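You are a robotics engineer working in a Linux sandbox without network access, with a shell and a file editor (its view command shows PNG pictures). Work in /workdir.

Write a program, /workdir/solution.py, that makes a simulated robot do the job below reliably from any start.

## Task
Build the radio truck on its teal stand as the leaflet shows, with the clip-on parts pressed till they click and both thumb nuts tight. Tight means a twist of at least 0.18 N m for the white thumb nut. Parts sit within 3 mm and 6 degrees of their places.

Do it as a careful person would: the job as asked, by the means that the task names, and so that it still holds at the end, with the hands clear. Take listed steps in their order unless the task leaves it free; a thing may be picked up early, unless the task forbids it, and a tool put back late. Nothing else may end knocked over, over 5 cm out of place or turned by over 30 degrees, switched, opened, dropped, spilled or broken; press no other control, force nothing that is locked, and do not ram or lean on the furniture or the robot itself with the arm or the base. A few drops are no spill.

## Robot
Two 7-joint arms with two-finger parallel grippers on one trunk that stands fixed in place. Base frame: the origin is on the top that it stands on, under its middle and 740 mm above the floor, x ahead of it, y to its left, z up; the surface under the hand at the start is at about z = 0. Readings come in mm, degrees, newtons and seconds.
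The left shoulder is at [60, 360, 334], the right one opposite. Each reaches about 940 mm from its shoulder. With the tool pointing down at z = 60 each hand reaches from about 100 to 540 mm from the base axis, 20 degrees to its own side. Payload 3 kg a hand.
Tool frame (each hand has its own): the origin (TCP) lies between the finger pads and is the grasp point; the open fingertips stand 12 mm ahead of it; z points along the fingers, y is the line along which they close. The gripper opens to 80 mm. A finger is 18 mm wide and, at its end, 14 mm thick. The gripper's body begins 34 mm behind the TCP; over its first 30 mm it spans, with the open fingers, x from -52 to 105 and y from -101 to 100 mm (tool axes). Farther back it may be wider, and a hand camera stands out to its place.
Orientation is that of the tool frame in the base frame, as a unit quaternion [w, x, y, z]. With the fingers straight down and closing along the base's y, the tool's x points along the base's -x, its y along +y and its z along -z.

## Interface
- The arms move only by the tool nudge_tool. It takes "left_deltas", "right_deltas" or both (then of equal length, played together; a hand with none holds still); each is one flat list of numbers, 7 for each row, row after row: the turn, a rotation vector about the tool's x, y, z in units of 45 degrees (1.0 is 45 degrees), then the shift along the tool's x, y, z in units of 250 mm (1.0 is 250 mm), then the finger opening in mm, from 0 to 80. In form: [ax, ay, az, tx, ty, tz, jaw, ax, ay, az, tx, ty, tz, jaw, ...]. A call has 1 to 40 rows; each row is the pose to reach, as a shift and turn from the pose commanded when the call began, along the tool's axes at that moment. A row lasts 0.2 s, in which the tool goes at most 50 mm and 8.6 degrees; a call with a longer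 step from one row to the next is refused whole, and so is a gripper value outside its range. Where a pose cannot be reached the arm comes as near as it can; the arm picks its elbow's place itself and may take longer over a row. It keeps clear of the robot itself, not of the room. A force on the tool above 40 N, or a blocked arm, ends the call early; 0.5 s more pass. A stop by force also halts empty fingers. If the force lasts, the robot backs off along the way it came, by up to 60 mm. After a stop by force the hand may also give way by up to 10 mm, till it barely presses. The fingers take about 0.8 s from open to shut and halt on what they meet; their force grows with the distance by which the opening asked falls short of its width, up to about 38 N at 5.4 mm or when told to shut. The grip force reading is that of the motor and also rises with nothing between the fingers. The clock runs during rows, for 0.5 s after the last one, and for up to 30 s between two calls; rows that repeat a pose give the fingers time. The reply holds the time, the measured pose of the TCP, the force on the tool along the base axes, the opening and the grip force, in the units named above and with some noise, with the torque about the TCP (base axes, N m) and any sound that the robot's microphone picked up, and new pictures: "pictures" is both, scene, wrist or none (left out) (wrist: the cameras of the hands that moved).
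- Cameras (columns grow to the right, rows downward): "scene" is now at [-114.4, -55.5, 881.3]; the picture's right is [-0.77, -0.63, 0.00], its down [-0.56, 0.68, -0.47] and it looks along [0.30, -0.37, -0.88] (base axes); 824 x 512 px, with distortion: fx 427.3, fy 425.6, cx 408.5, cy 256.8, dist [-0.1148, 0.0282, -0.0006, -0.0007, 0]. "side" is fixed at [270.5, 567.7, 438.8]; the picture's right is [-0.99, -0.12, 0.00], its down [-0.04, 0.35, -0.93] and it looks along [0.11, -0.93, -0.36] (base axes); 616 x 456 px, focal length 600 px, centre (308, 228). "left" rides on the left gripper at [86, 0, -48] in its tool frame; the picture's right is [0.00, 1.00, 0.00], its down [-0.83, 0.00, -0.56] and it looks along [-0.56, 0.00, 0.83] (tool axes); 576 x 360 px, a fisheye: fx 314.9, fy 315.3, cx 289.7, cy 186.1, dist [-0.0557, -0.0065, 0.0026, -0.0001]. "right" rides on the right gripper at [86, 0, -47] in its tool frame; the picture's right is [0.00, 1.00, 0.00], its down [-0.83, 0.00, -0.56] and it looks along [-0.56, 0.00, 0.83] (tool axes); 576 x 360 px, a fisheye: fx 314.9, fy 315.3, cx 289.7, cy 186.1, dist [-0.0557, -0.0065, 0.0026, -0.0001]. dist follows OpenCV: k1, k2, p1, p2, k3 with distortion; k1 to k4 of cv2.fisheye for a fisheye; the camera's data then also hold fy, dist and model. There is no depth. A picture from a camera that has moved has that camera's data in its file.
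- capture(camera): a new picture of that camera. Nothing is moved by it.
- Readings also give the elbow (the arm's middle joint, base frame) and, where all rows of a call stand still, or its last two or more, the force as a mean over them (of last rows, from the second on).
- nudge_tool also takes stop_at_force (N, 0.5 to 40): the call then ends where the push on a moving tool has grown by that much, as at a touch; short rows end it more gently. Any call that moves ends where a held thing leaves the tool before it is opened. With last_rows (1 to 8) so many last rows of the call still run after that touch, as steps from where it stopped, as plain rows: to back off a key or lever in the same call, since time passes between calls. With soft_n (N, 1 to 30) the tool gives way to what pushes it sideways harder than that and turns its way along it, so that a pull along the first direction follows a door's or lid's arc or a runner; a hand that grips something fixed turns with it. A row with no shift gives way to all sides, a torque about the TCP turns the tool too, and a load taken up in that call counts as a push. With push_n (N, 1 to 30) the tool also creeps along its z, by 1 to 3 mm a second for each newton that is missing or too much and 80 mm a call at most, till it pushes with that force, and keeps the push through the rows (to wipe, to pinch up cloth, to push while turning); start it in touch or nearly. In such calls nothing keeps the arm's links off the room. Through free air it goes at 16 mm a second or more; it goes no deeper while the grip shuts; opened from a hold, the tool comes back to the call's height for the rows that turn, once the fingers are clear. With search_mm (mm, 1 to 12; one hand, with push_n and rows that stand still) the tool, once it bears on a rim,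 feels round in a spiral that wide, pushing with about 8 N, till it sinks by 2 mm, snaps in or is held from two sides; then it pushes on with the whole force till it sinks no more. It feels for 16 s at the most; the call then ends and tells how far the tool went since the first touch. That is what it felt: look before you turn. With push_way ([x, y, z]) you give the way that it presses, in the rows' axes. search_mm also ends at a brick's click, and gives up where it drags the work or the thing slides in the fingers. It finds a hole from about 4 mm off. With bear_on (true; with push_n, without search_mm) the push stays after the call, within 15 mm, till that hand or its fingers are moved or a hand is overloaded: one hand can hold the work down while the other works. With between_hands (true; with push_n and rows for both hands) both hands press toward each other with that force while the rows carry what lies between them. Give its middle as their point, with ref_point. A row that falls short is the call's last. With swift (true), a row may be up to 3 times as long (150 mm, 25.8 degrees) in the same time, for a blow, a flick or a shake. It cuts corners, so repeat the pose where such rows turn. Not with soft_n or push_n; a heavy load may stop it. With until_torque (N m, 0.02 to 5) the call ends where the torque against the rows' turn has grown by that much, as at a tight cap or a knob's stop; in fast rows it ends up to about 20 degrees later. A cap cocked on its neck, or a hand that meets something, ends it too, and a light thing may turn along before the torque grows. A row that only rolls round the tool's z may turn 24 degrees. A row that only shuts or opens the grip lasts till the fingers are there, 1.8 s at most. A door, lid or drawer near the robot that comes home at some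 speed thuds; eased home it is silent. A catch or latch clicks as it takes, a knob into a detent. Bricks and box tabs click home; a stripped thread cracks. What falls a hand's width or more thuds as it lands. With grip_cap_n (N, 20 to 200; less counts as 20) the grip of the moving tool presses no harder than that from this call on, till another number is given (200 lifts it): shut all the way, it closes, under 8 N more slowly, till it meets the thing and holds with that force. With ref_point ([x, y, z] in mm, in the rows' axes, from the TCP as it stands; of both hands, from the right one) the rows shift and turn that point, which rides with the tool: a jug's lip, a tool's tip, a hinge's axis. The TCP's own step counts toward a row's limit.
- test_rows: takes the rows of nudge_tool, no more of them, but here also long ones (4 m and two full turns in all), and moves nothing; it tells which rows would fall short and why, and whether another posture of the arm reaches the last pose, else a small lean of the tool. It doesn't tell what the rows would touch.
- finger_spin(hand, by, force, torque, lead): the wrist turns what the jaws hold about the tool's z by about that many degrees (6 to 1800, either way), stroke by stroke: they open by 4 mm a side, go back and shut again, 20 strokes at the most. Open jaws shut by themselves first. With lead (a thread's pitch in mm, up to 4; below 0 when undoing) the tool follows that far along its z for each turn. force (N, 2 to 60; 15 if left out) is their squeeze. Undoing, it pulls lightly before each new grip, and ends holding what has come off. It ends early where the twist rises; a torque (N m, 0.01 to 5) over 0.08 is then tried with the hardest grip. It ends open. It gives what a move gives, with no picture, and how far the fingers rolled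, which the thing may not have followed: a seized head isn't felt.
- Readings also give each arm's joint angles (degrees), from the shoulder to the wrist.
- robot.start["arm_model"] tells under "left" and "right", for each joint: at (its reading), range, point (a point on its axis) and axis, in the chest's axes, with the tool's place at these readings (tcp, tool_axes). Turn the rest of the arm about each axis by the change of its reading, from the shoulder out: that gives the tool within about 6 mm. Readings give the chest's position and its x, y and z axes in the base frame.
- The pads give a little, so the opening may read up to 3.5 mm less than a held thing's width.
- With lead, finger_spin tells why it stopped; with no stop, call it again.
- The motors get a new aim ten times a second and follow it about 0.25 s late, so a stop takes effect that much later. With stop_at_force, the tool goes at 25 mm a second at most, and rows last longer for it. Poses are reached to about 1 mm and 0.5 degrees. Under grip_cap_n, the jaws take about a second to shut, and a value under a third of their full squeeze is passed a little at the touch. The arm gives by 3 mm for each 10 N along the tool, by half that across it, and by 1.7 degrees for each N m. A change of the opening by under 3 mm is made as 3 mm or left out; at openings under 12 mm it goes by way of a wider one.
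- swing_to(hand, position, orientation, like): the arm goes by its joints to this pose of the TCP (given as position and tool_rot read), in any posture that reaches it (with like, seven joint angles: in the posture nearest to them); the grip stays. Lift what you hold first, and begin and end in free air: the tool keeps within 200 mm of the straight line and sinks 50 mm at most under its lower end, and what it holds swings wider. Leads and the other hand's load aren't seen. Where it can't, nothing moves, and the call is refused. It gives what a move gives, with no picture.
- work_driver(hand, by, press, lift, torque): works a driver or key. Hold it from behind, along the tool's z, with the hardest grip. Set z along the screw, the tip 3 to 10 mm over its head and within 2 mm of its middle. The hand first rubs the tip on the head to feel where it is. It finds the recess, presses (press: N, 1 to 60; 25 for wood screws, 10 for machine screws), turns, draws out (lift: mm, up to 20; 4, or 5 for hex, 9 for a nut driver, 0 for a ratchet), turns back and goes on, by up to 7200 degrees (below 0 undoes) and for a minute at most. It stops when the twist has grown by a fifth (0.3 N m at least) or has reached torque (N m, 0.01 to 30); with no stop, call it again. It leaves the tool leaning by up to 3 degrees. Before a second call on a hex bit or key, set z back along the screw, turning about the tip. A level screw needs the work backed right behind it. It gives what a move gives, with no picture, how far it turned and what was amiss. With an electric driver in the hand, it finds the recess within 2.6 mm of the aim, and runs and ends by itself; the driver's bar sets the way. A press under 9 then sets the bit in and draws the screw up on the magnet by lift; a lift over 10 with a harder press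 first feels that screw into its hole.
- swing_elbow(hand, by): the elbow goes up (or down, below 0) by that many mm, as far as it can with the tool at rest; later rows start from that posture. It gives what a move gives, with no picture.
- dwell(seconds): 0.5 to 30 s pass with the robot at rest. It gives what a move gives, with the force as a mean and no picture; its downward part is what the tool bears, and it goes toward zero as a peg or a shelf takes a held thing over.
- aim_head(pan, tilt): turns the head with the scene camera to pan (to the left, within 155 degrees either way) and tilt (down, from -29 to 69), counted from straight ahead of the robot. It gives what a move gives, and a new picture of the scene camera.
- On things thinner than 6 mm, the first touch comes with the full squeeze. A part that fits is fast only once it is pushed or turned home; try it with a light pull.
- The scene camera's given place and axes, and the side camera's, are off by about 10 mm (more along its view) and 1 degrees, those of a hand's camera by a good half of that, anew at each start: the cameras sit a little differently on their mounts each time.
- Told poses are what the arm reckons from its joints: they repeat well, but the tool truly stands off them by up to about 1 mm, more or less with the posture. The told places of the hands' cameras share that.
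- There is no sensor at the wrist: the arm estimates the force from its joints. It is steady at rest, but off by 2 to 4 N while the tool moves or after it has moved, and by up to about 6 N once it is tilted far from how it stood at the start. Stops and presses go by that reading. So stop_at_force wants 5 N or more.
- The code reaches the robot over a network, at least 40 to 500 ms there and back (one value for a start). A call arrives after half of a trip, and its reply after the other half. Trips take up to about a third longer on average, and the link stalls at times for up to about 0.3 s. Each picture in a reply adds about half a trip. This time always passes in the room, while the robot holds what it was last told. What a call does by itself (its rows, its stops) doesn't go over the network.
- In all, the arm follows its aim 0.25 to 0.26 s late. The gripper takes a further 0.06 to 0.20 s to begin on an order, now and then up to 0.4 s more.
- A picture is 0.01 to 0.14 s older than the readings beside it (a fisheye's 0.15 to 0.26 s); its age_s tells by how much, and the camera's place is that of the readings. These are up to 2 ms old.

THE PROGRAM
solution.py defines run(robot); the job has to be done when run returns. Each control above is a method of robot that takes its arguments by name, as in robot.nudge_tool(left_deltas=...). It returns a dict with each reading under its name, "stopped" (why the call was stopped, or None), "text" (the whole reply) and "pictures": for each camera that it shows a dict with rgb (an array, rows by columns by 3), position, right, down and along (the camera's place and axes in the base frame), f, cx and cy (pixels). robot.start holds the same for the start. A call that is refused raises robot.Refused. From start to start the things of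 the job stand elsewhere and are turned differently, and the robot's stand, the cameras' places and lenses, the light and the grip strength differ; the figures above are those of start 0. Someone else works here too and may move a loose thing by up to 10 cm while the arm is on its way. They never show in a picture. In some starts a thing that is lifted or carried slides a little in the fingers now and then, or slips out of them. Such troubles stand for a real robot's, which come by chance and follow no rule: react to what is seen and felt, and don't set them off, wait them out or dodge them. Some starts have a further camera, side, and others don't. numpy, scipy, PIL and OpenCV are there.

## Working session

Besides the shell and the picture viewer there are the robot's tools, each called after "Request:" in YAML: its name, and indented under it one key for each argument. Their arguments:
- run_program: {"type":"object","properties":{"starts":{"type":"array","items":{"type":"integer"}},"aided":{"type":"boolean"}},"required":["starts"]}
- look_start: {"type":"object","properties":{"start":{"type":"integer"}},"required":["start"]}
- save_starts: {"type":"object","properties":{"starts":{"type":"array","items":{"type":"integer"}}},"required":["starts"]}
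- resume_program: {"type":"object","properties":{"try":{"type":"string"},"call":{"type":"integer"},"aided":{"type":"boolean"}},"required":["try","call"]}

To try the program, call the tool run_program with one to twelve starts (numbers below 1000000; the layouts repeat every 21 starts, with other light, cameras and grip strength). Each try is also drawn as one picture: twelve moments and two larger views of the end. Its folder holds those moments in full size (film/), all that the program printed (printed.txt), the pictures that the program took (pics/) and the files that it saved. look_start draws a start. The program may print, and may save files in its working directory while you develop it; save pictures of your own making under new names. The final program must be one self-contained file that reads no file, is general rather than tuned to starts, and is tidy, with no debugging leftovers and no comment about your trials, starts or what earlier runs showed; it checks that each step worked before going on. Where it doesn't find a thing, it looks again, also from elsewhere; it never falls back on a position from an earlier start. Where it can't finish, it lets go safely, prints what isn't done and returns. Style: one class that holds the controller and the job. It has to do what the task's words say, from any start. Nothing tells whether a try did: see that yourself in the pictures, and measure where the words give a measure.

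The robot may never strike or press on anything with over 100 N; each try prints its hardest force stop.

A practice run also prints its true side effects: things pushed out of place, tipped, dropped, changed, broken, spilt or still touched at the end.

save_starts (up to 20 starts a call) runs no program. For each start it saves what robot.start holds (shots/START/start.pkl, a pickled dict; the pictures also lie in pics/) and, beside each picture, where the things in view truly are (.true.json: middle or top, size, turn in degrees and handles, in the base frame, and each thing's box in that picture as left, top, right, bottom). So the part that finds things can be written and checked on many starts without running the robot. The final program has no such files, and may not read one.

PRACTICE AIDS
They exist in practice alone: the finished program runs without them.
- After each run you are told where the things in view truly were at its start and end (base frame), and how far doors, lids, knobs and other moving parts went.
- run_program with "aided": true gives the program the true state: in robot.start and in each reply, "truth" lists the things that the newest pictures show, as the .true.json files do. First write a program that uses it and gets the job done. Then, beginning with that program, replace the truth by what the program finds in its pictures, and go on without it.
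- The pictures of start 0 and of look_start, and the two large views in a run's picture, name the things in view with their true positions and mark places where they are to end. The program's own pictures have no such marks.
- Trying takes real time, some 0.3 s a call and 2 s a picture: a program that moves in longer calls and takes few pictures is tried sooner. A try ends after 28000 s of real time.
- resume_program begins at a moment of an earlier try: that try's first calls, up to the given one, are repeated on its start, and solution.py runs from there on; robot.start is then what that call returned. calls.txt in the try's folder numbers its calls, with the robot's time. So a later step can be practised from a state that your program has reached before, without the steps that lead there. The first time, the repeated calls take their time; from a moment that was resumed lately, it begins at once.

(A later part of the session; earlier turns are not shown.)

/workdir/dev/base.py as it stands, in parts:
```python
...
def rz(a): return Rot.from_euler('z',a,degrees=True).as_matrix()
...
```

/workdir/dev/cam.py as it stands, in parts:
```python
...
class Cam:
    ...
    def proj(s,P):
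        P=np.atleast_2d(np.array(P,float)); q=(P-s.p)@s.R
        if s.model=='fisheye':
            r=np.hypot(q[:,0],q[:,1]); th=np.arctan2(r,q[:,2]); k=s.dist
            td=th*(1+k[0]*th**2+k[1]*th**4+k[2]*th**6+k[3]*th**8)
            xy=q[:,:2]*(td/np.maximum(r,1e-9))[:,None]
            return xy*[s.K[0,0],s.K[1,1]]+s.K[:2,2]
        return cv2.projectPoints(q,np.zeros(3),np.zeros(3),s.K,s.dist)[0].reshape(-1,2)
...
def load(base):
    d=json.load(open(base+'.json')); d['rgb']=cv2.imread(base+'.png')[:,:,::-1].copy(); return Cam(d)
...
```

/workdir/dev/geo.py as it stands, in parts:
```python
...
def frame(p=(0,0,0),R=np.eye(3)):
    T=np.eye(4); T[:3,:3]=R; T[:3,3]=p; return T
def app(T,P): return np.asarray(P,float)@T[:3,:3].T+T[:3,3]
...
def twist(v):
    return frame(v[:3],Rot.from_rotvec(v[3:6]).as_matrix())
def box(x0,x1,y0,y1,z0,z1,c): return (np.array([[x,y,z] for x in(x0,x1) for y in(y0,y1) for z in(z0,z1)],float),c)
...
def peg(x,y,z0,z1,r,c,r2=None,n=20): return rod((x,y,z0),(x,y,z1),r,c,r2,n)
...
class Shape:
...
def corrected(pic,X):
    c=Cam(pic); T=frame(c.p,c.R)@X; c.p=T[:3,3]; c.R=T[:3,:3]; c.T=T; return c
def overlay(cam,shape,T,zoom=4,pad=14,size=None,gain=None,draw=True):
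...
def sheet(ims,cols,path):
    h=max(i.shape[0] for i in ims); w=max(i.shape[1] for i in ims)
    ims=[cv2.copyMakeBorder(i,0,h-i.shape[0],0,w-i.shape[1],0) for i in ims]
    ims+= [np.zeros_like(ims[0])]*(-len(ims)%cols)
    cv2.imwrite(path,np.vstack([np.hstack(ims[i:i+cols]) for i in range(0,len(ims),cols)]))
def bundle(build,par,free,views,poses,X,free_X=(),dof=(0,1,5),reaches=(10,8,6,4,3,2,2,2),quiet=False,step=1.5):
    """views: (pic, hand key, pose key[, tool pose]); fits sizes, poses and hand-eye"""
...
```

```bash
cd /workdir/dev; cat > data.py <<'EOF'
from geo import *
import os
def stand(p):
    return [box(-p['a'],p['a'],-p['b'],p['b'],0,p['h'],'teal'),box(-p['c'],p['c'],-p['d'],p['d'],p['h'],p['H'],'teal'),
      peg(-p['x'],0,p['H'],p['h1'],p['r1'],'steel'),peg(p['x'],0,p['H'],p['h1'],p['r2'],'steel')]+[peg(i*p['sx'],j*p['sy'],p['h'],p['h']+p['sh'],p['sr'],'steel') for i in(-1,1) for j in (-1,1)]
SP=dict(a=59.7,b=39.8,h=5.6,c=41.7,d=18.8,H=33,x=25,h1=39.8,r1=4.9,r2=2.9,sx=53,sy=33,sh=1,sr=2.7)
def log(n):
    import glob
    return pickle.load(open(glob.glob(f'/workdir/runs/{n:03d}_*/log.pkl')[0],'rb'))
L1=[l for n in (4,5,8,9) for l in log(n)]; L3=log(11)
for l in L1: l['key']=l['hand']+'1'
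for l in L3: l['key']=l['hand']+'3'
if os.path.exists('X.pkl'): X=pickle.load(open('X.pkl','rb'))
else:
    X={k:np.eye(4) for k in('left1','right1','left3')}
    poses={'left1':frame([325,0,0],rz(-90)),'right1':frame([325,0,0],rz(-90)),'left3':frame([312,0,0],rz(-90))}
    views=[(l['pic'],l['key'],l['key']) for l in L1+L3 if l['tag']=='cal']
    bundle(stand,SP,[],views,poses,X,free_X=X,reaches=(25,20,15,12,10,8,6,4,3,2,2))
    bundle(stand,SP,list(SP),views,poses,X,free_X=X,reaches=(3,2,2,2,2))
    pickle.dump(X,open('X.pkl','wb'))
def top(l,T,z,x0,x1,y0,y1,res,grid=10):
    cam=corrected(l['pic'],X[l['key']]); a=np.arange(x0,x1,res); b=np.arange(y1,y0,-res); A,B=np.meshgrid(a,b)
    uv=cam.proj(app(T,np.c_[A.ravel(),B.ravel(),np.full(A.size,z)])).reshape(*A.shape,2).astype(np.float32)
    im=cv2.remap(cam.rgb,uv[...,0],uv[...,1],cv2.INTER_CUBIC)[:,:,::-1]
    im=np.clip(255*(im/np.percentile(im,97))**0.8,0,255).astype(np.uint8).copy()
    for v in range(int(np.ceil(x0/grid))*grid,int(x1),grid): u=int((v-x0)/res); cv2.line(im,(u,0),(u,8),(0,255,255)); cv2.putText(im,str(v),(u-10,20),0,0.36,(0,0,255))
    for v in range(int(np.ceil(y0/grid))*grid,int(y1),grid): u=int((y1-v)/res); cv2.line(im,(0,u),(8,u),(0,255,255)); cv2.putText(im,str(v),(10,u+3),0,0.36,(0,0,255))
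    return im
EOF
python3 -c "
from data import *
c=[l for l in L3 if l['tag']=='chassis']; print(len(c))
T=frame((255,-206,0),rz(89))
sheet([top(c[i],T,7,-130,130,-45,45,0.2) for i in (3,5,7,9)],1,'../m.png')
"
```

```text
med px [0.33, 0.29, 0.38, 0.4, 0.33, 0.3, 0.36, 0.32, 0.43, 0.44, 0.41, 0.36, 0.35, 0.28, 0.34, 0.46, 0.38, 0.62, 0.72, 0.26, 0.51, 1.19, 0.53, 0.83, 0.76, 0.29]
{}
 pose left1 [3.2449e+02 2.2000e-01 0.0000e+00] [-89.84  -0.    -0.  ]
 pose right1 [3.2609e+02 4.0000e-02 0.0000e+00] [-90.15   0.    -0.  ]
 pose left3 [ 3.1467e+02 -2.0000e-01  0.0000e+00] [-89.07   0.     0.  ]
 X left1 [2.62 0.63 8.24] [-0.758 -0.179 -0.373]
 X right1 [-3.   -2.82  3.37] [-0.394  0.791  0.156]
 X left3 [ 5.74 10.99  4.95] [ 2.775 -0.813 -1.453]
med px [0.32, 0.29, 0.4, 0.35, 0.33, 0.26, 0.35, 0.28, 0.49, 0.41, 0.32, 0.35, 0.34, 0.29, 0.28, 0.43, 0.3, 0.62, 0.85, 0.28, 0.47, 1.24, 0.45, 0.98, 0.93, 0.3]
{'a': 59.4, 'b': 39.65, 'h': 5.52, 'c': 41.5, 'd': 18.8, 'H': 32.6, 'x': 24.98, 'h1': 39.55, 'r1': 4.88, 'r2': 2.91, 'sx': 52.81, 'sy': 32.9, 'sh': 0.97, 'sr': 2.57}
 pose left1 [3.2451e+02 2.3000e-01 0.0000e+00] [-89.78  -0.    -0.  ]
 pose right1 [3.2608e+02 2.0000e-02 0.0000e+00] [-90.2   0.   -0. ]
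 pose left3 [ 3.146e+02 -2.100e-01  0.000e+00] [-89.3   0.    0. ]
 X left1 [2.59 0.56 9.18] [-0.756 -0.172 -0.412]
 X right1 [-3.11 -2.81  4.33] [-0.375  0.816  0.219]
 X left3 [ 5.25 10.76  6.17] [ 2.757 -0.688 -1.08 ]
10
```

View /workdir/m.png

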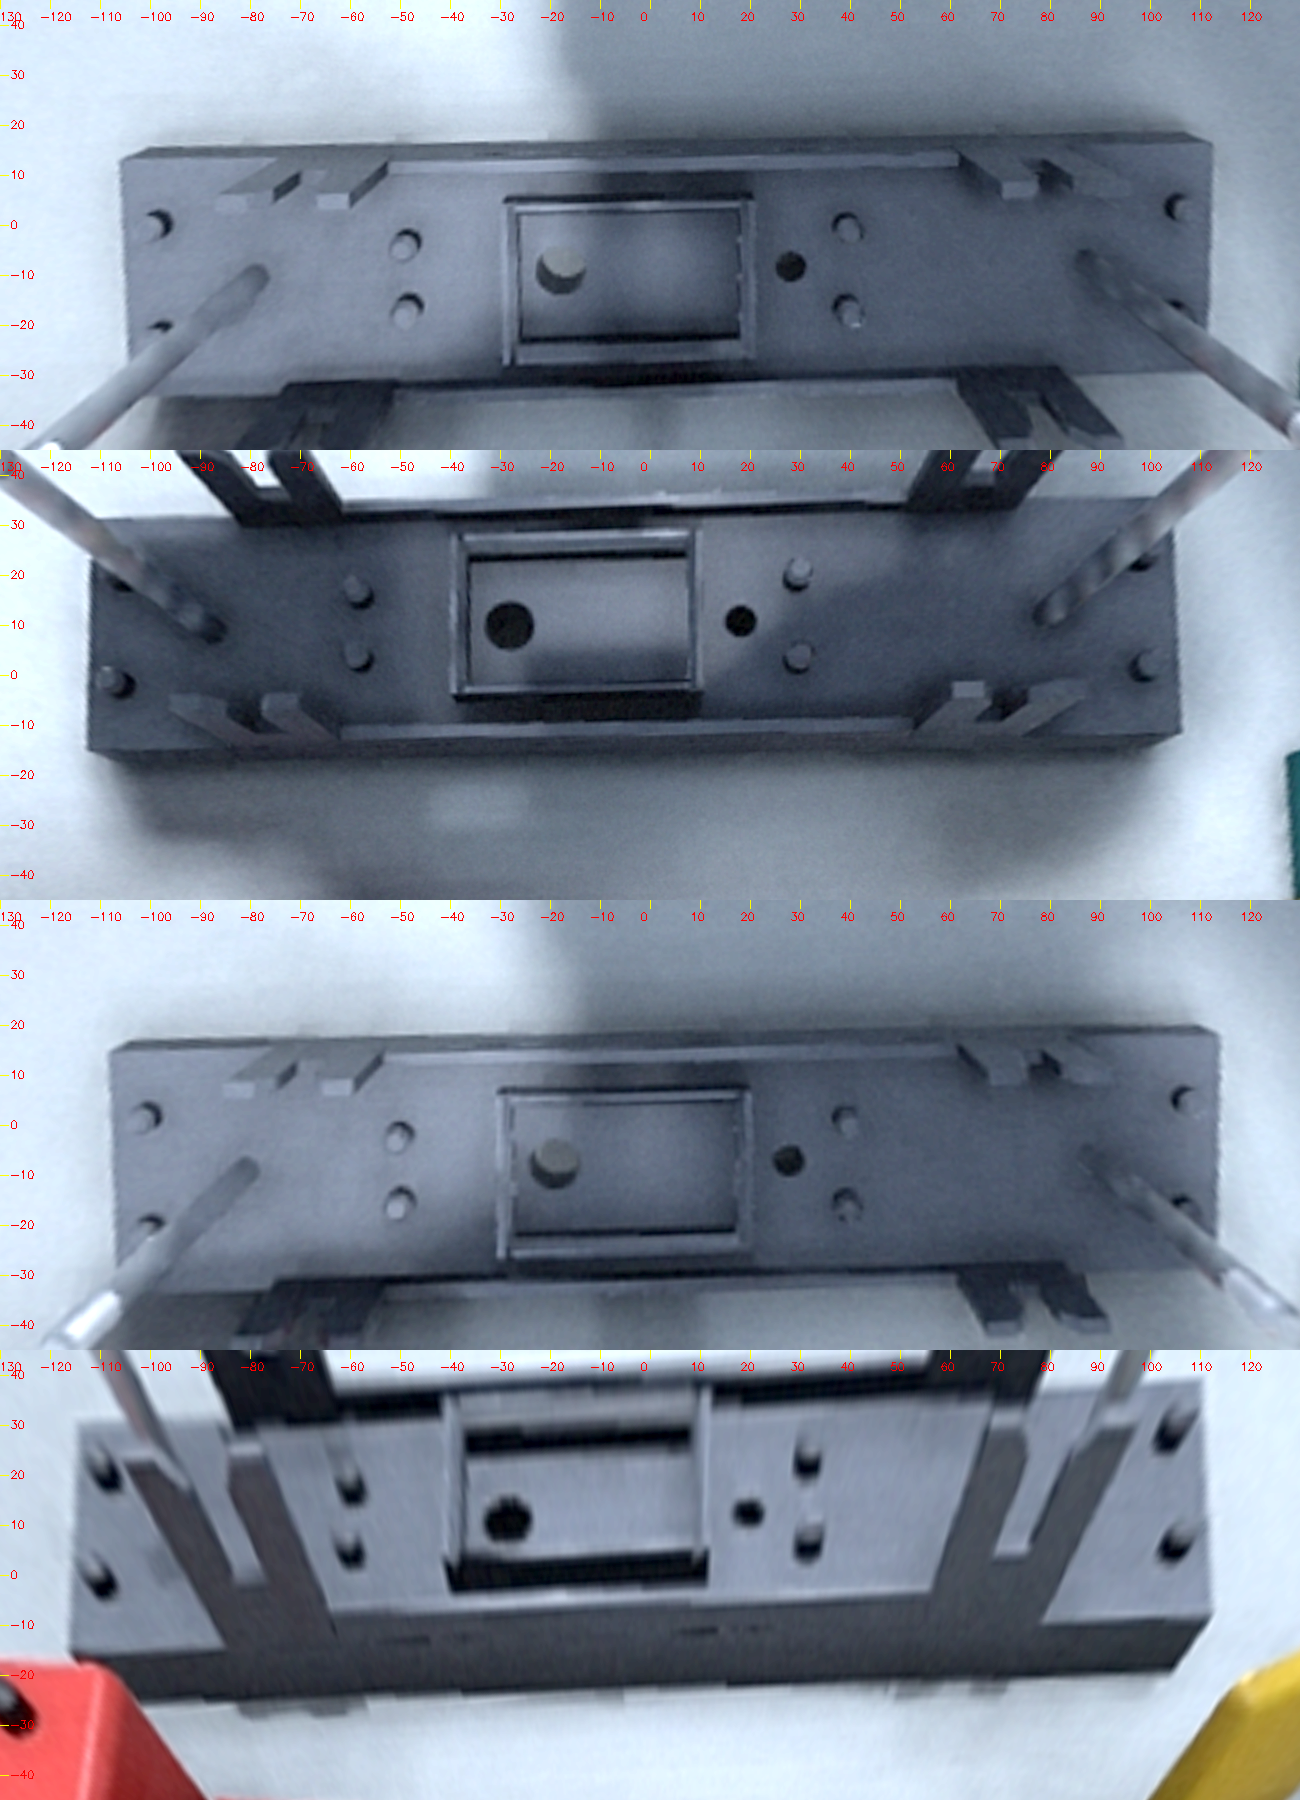

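```bash
cd /workdir/dev; cat > t_c3.py <<'EOF'
from data import *
views=[(l['pic'],l['key'],i) for i,l in enumerate(L3) if l['tag']=='cal']
X0={'left3':np.eye(4)}
for v in views:
    c=Cam(v[0]); hsv=cv2.cvtColor(c.rgb,cv2.COLOR_RGB2HSV); m=((abs(hsv[...,0].astype(int)-90)<10)&(hsv[...,1]>110)).astype(np.uint8)
    n,lab,st,ce=cv2.connectedComponentsWithStats(m); k=1+st[1:,4].argmax(); ys,xs=np.nonzero(lab==k)
    P=c.onz(np.c_[xs,ys],10); r=cv2.minAreaRect(P[:,:2].astype(np.float32)); print(np.round(r[0]),np.round(r[1]),round(r[2]))
sh=Shape(stand(SP))
sheet([overlay(corrected(v[0],X['left3']),sh,frame((314.6,-0.2,0),rz(-89.3)),size=(400,300)) for v in views],4,'../m.png')
EOF
python3 t_c3.py
```

```text
[326.   2.] [111.  84.] 90
[325.  -6.] [ 74. 126.] 0
[323.  -2.] [110.  79.] 90
[321.   4.] [118.  76.] 90
[326.   2.] [110.  74.] 90
[325.  -3.] [111.  74.] 90
[325.   1.] [113.  83.] 90
[320.  -2.] [111.  74.] 90
```

View /workdir/m.png

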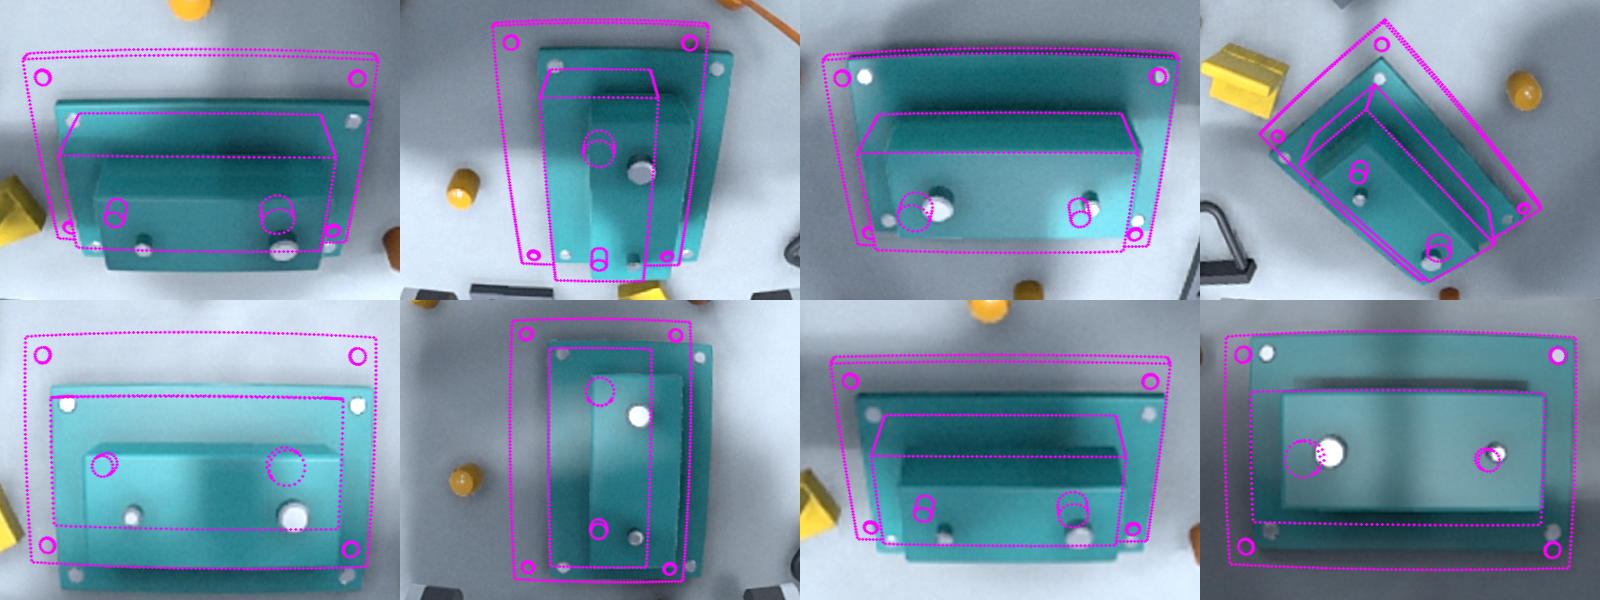

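```bash
cd /workdir/dev; rm X.pkl; python3 - <<'EOF'
s=open('data.py').read()
s=s.replace("if os.path.exists('X.pkl')",'''from scipy.optimize import least_squares
def rough(pics):
    U=np.array([[np.cos(a),np.sin(a)] for a in np.arange(16)*np.pi/8]); H=[]; V=Shape(stand(SP)).V[:16]; C=[]
    for p in pics:
        hsv=cv2.cvtColor(p['rgb'],cv2.COLOR_RGB2HSV); m=((abs(hsv[...,0].astype(int)-90)<12)&(hsv[...,1]>75)&(hsv[...,2]>25)).astype(np.uint8)
        m=cv2.morphologyEx(m,cv2.MORPH_OPEN,np.ones((3,3)))
        n,lab,st,ce=cv2.connectedComponentsWithStats(m); k=1+st[1:,4].argmax(); ys,xs=np.nonzero(lab==k)
        H.append((np.c_[xs,ys]@U.T).max(0)); C.append(Cam(p).onz(ce[k],10)[0])
    def res(v):
        T=frame((v[6],v[7],0),rz(v[8]))
        return np.concatenate([(corrected(p,twist(v)).proj(app(T,V))@U.T).max(0)-h for p,h in zip(pics,H)]+[v[:3]/8,v[3:6]/0.015])
    v=least_squares(res,np.r_[np.zeros(6),np.median(C,0)[:2],-90],loss='soft_l1',x_scale=[1,1,1,.01,.01,.01,1,1,1]).x
    return twist(v),frame((v[6],v[7],0),rz(v[8]))
if os.path.exists('X.pkl')''')
s=s.replace("    bundle(stand,SP,[],views,poses,X,free_X=X,reaches=(25,20,15,12,10,8,6,4,3,2,2))","    for k in X: X[k],poses[k]=rough([v[0] for v in views if v[1]==k]); print(X[k][:3,3],poses[k][:3,3])\n    bundle(stand,SP,[],views,poses,X,free_X=X,reaches=(6,4,3,2,2))")
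s=s.replace("    bundle(stand,SP,list(SP),views,poses,X,free_X=X,reaches=(3,2,2,2,2))","    bundle(stand,SP,list(SP),views,dict(poses),dict(X),free_X=X,reaches=(3,2,2,2,2),dof=(0,1,2,5))")
open('data.py','w').write(s)
EOF
python3 -c "
from data import *
c=[l for l in L3 if l['tag']=='chassis']; print(len(c))
T=frame((255,-206,0),rz(89))
sheet([top(c[i],T,7,-130,130,-45,45,0.2) for i in (3,5)],1,'../m.png')
c=[l for l in L3 if l['tag']=='body']; print(len(c))
T=frame((352,-249,0),rz(-96))
sheet([top(c[i],T,z,-130,130,-45,45,0.2) for i,z in ((7,16),(8,16),(7,32))],1,'../m1.png')
"
```

```text
[2.69825827 0.51487777 6.12346066] [3.24449831e+02 2.96228905e-01 0.00000000e+00]
[-2.97572826 -3.69466891  0.68222605] [ 3.25990805e+02 -8.65944305e-02  0.00000000e+00]
[ -2.68977146  -2.6654531  -12.76140991] [ 3.24240018e+02 -7.30522817e-02  0.00000000e+00]
med px [0.33, 0.3, 0.38, 0.4, 0.33, 0.29, 0.37, 0.32, 0.43, 0.44, 0.42, 0.35, 0.34, 0.28, 0.35, 0.45, 0.39, 0.61, 0.36, 0.29, 0.45, 0.49, 0.42, 0.3, 0.32, 0.67]
{}
 pose left1 [3.2449e+02 2.2000e-01 0.0000e+00] [-89.85  -0.    -0.  ]
 pose right1 [3.2609e+02 4.0000e-02 0.0000e+00] [-90.16   0.    -0.  ]
 pose left3 [ 3.2432e+02 -1.5000e-01 -0.0000e+00] [-89.69  -0.    -0.  ]
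 X left1 [2.61 0.63 8.24] [-0.757 -0.178 -0.37 ]
 X right1 [-2.99 -2.82  3.37] [-0.395  0.79   0.163]
 X left3 [ -2.36  -1.08 -12.  ] [ 0.483  0.103 -0.454]
med px [0.27, 0.28, 0.38, 0.36, 0.37, 0.3, 0.28, 0.27, 0.4, 0.46, 0.35, 0.35, 0.35, 0.32, 0.39, 0.36, 0.32, 0.55, 0.23, 0.29, 0.38, 0.5, 0.4, 0.32, 0.26, 0.48]
{'a': 59.73, 'b': 39.85, 'h': 4.77, 'c': 41.46, 'd': 18.7, 'H': 32.33, 'x': 25.01, 'h1': 39.06, 'r1': 4.88, 'r2': 2.87, 'sx': 52.98, 'sy': 32.97, 'sh': 1.15, 'sr': 2.58}
 pose left1 [3.2451e+02 2.1000e-01 1.0300e+00] [-89.82  -0.    -0.  ]
 pose right1 [3.2609e+02 7.0000e-02 6.3000e-01] [-90.08   0.    -0.  ]
 pose left3 [ 3.2428e+02 -1.3000e-01  0.0000e+00] [-89.63  -0.    -0.  ]
 X left1 [2.57 0.55 8.21] [-0.832 -0.171 -0.38 ]
 X right1 [-3.02 -2.87  3.89] [-0.421  0.802  0.109]
 X left3 [ -2.62  -1.22 -11.37] [ 0.547  0.166 -0.531]
10
12
```

View /workdir/m.png

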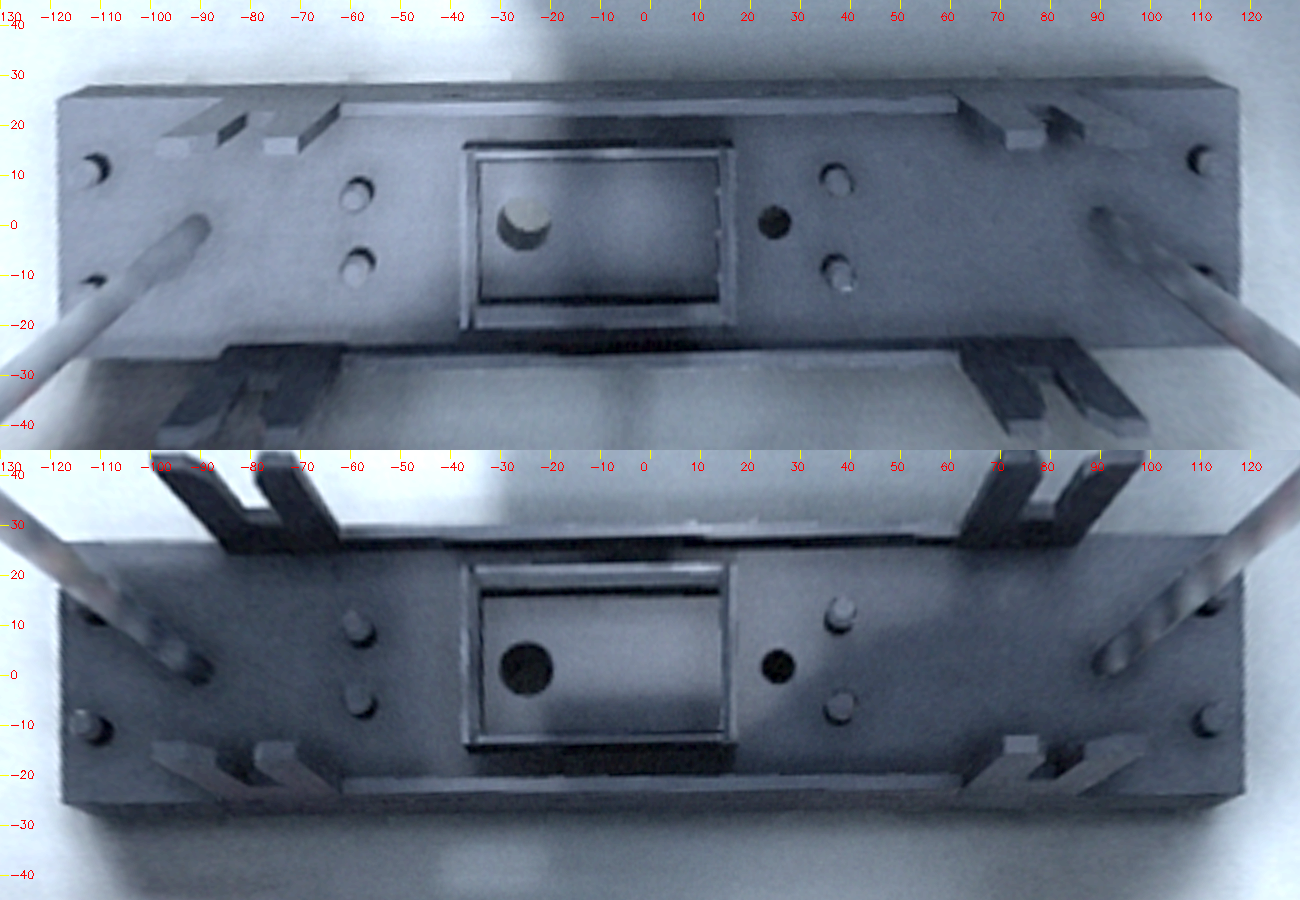

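View /workdir/m1.png

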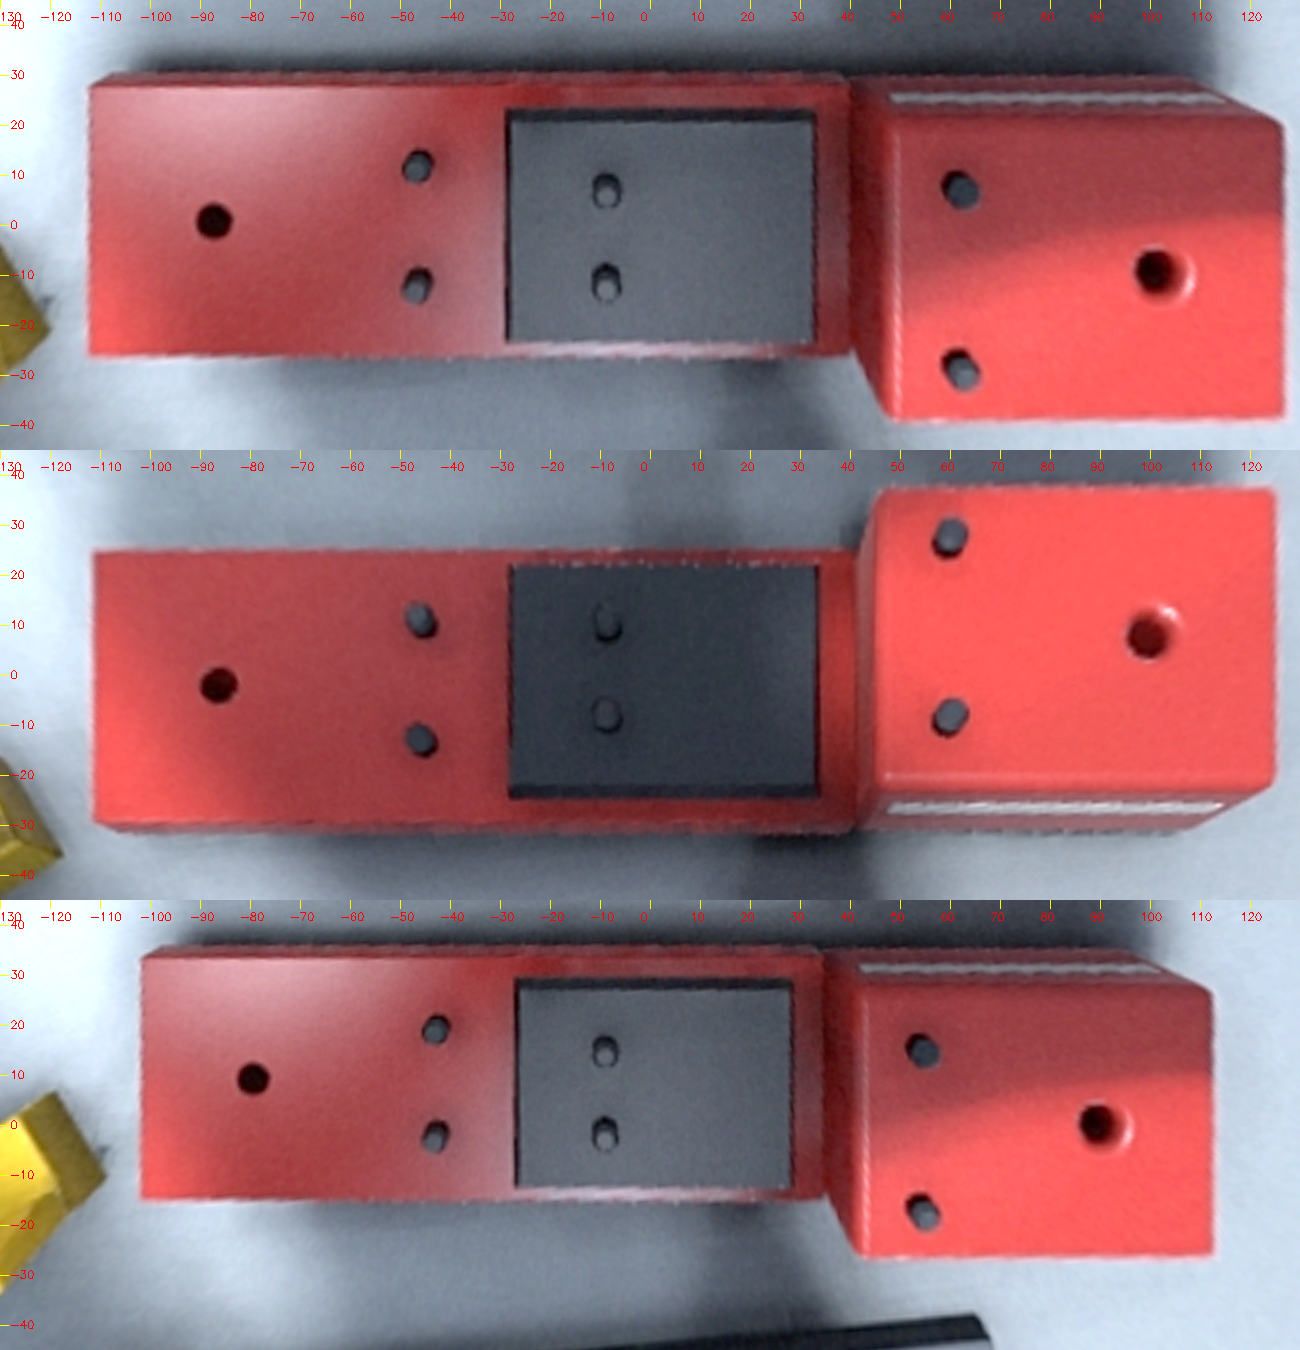

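```bash
cd /workdir; ls -la dev runs; wc -l dev/*.py
```

```text
dev:
total 72
drwxr-xr-x 3 agent agent 4096 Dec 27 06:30 .
drwxr-xr-x 7 agent agent 4096 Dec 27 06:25 ..
-rw-r--r-- 1 agent agent  627 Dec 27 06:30 X.pkl
drwxr-xr-x 2 agent agent 4096 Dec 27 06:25 __pycache__
-rw-r--r-- 1 agent agent 2774 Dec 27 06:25 base.py
-rw-r--r-- 1 agent agent 2084 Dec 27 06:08 cam.py
-rw-r--r-- 1 agent agent 1478 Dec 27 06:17 crop.py
-rw-r--r-- 1 agent agent 3001 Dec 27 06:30 data.py
-rw-r--r-- 1 agent agent 8161 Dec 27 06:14 geo.py
-rw-r--r-- 1 agent agent 2538 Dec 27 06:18 kin.py
-rw-r--r-- 1 agent agent  787 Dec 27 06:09 lay.py
-rw-r--r-- 1 agent agent  990 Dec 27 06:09 leaf.py
-rw-r--r-- 1 agent agent  817 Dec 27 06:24 t_c2.py
-rw-r--r-- 1 agent agent  636 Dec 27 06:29 t_c3.py
-rw-r--r-- 1 agent agent 1061 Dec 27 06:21 t_hand.py
-rw-r--r-- 1 agent agent  644 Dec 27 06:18 t_kin.py
-rw-r--r-- 1 agent agent 1049 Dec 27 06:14 t_stand.py

runs:
total 48
drwxr-xr-x 12 agent agent 4096 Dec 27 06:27 .
drwxr-xr-x  7 agent agent 4096 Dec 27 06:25 ..
drwxr-xr-x  3 agent agent 4096 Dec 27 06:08 002_start1
drwxr-xr-x  4 agent agent 4096 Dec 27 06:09 003_start1
drwxr-xr-x  4 agent agent 4096 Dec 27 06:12 004_start1
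drwxr-xr-x  4 agent agent 4096 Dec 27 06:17 005_start1
drwxr-xr-x  4 agent agent 4096 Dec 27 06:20 006_start1
drwxr-xr-x  4 agent agent 4096 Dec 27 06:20 007_start1
drwxr-xr-x  4 agent agent 4096 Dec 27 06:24 008_start1
drwxr-xr-x  4 agent agent 4096 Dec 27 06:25 009_start1
drwxr-xr-x  4 agent agent 4096 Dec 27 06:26 010_start1
drwxr-xr-x  4 agent agent 4096 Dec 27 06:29 011_start3
   52 dev/base.py
   41 dev/cam.py
   17 dev/crop.py
   42 dev/data.py
  127 dev/geo.py
   41 dev/kin.py
   16 dev/lay.py
   19 dev/leaf.py
   10 dev/t_c2.py
    9 dev/t_c3.py
   14 dev/t_hand.py
   11 dev/t_kin.py
   14 dev/t_stand.py
  413 total
```

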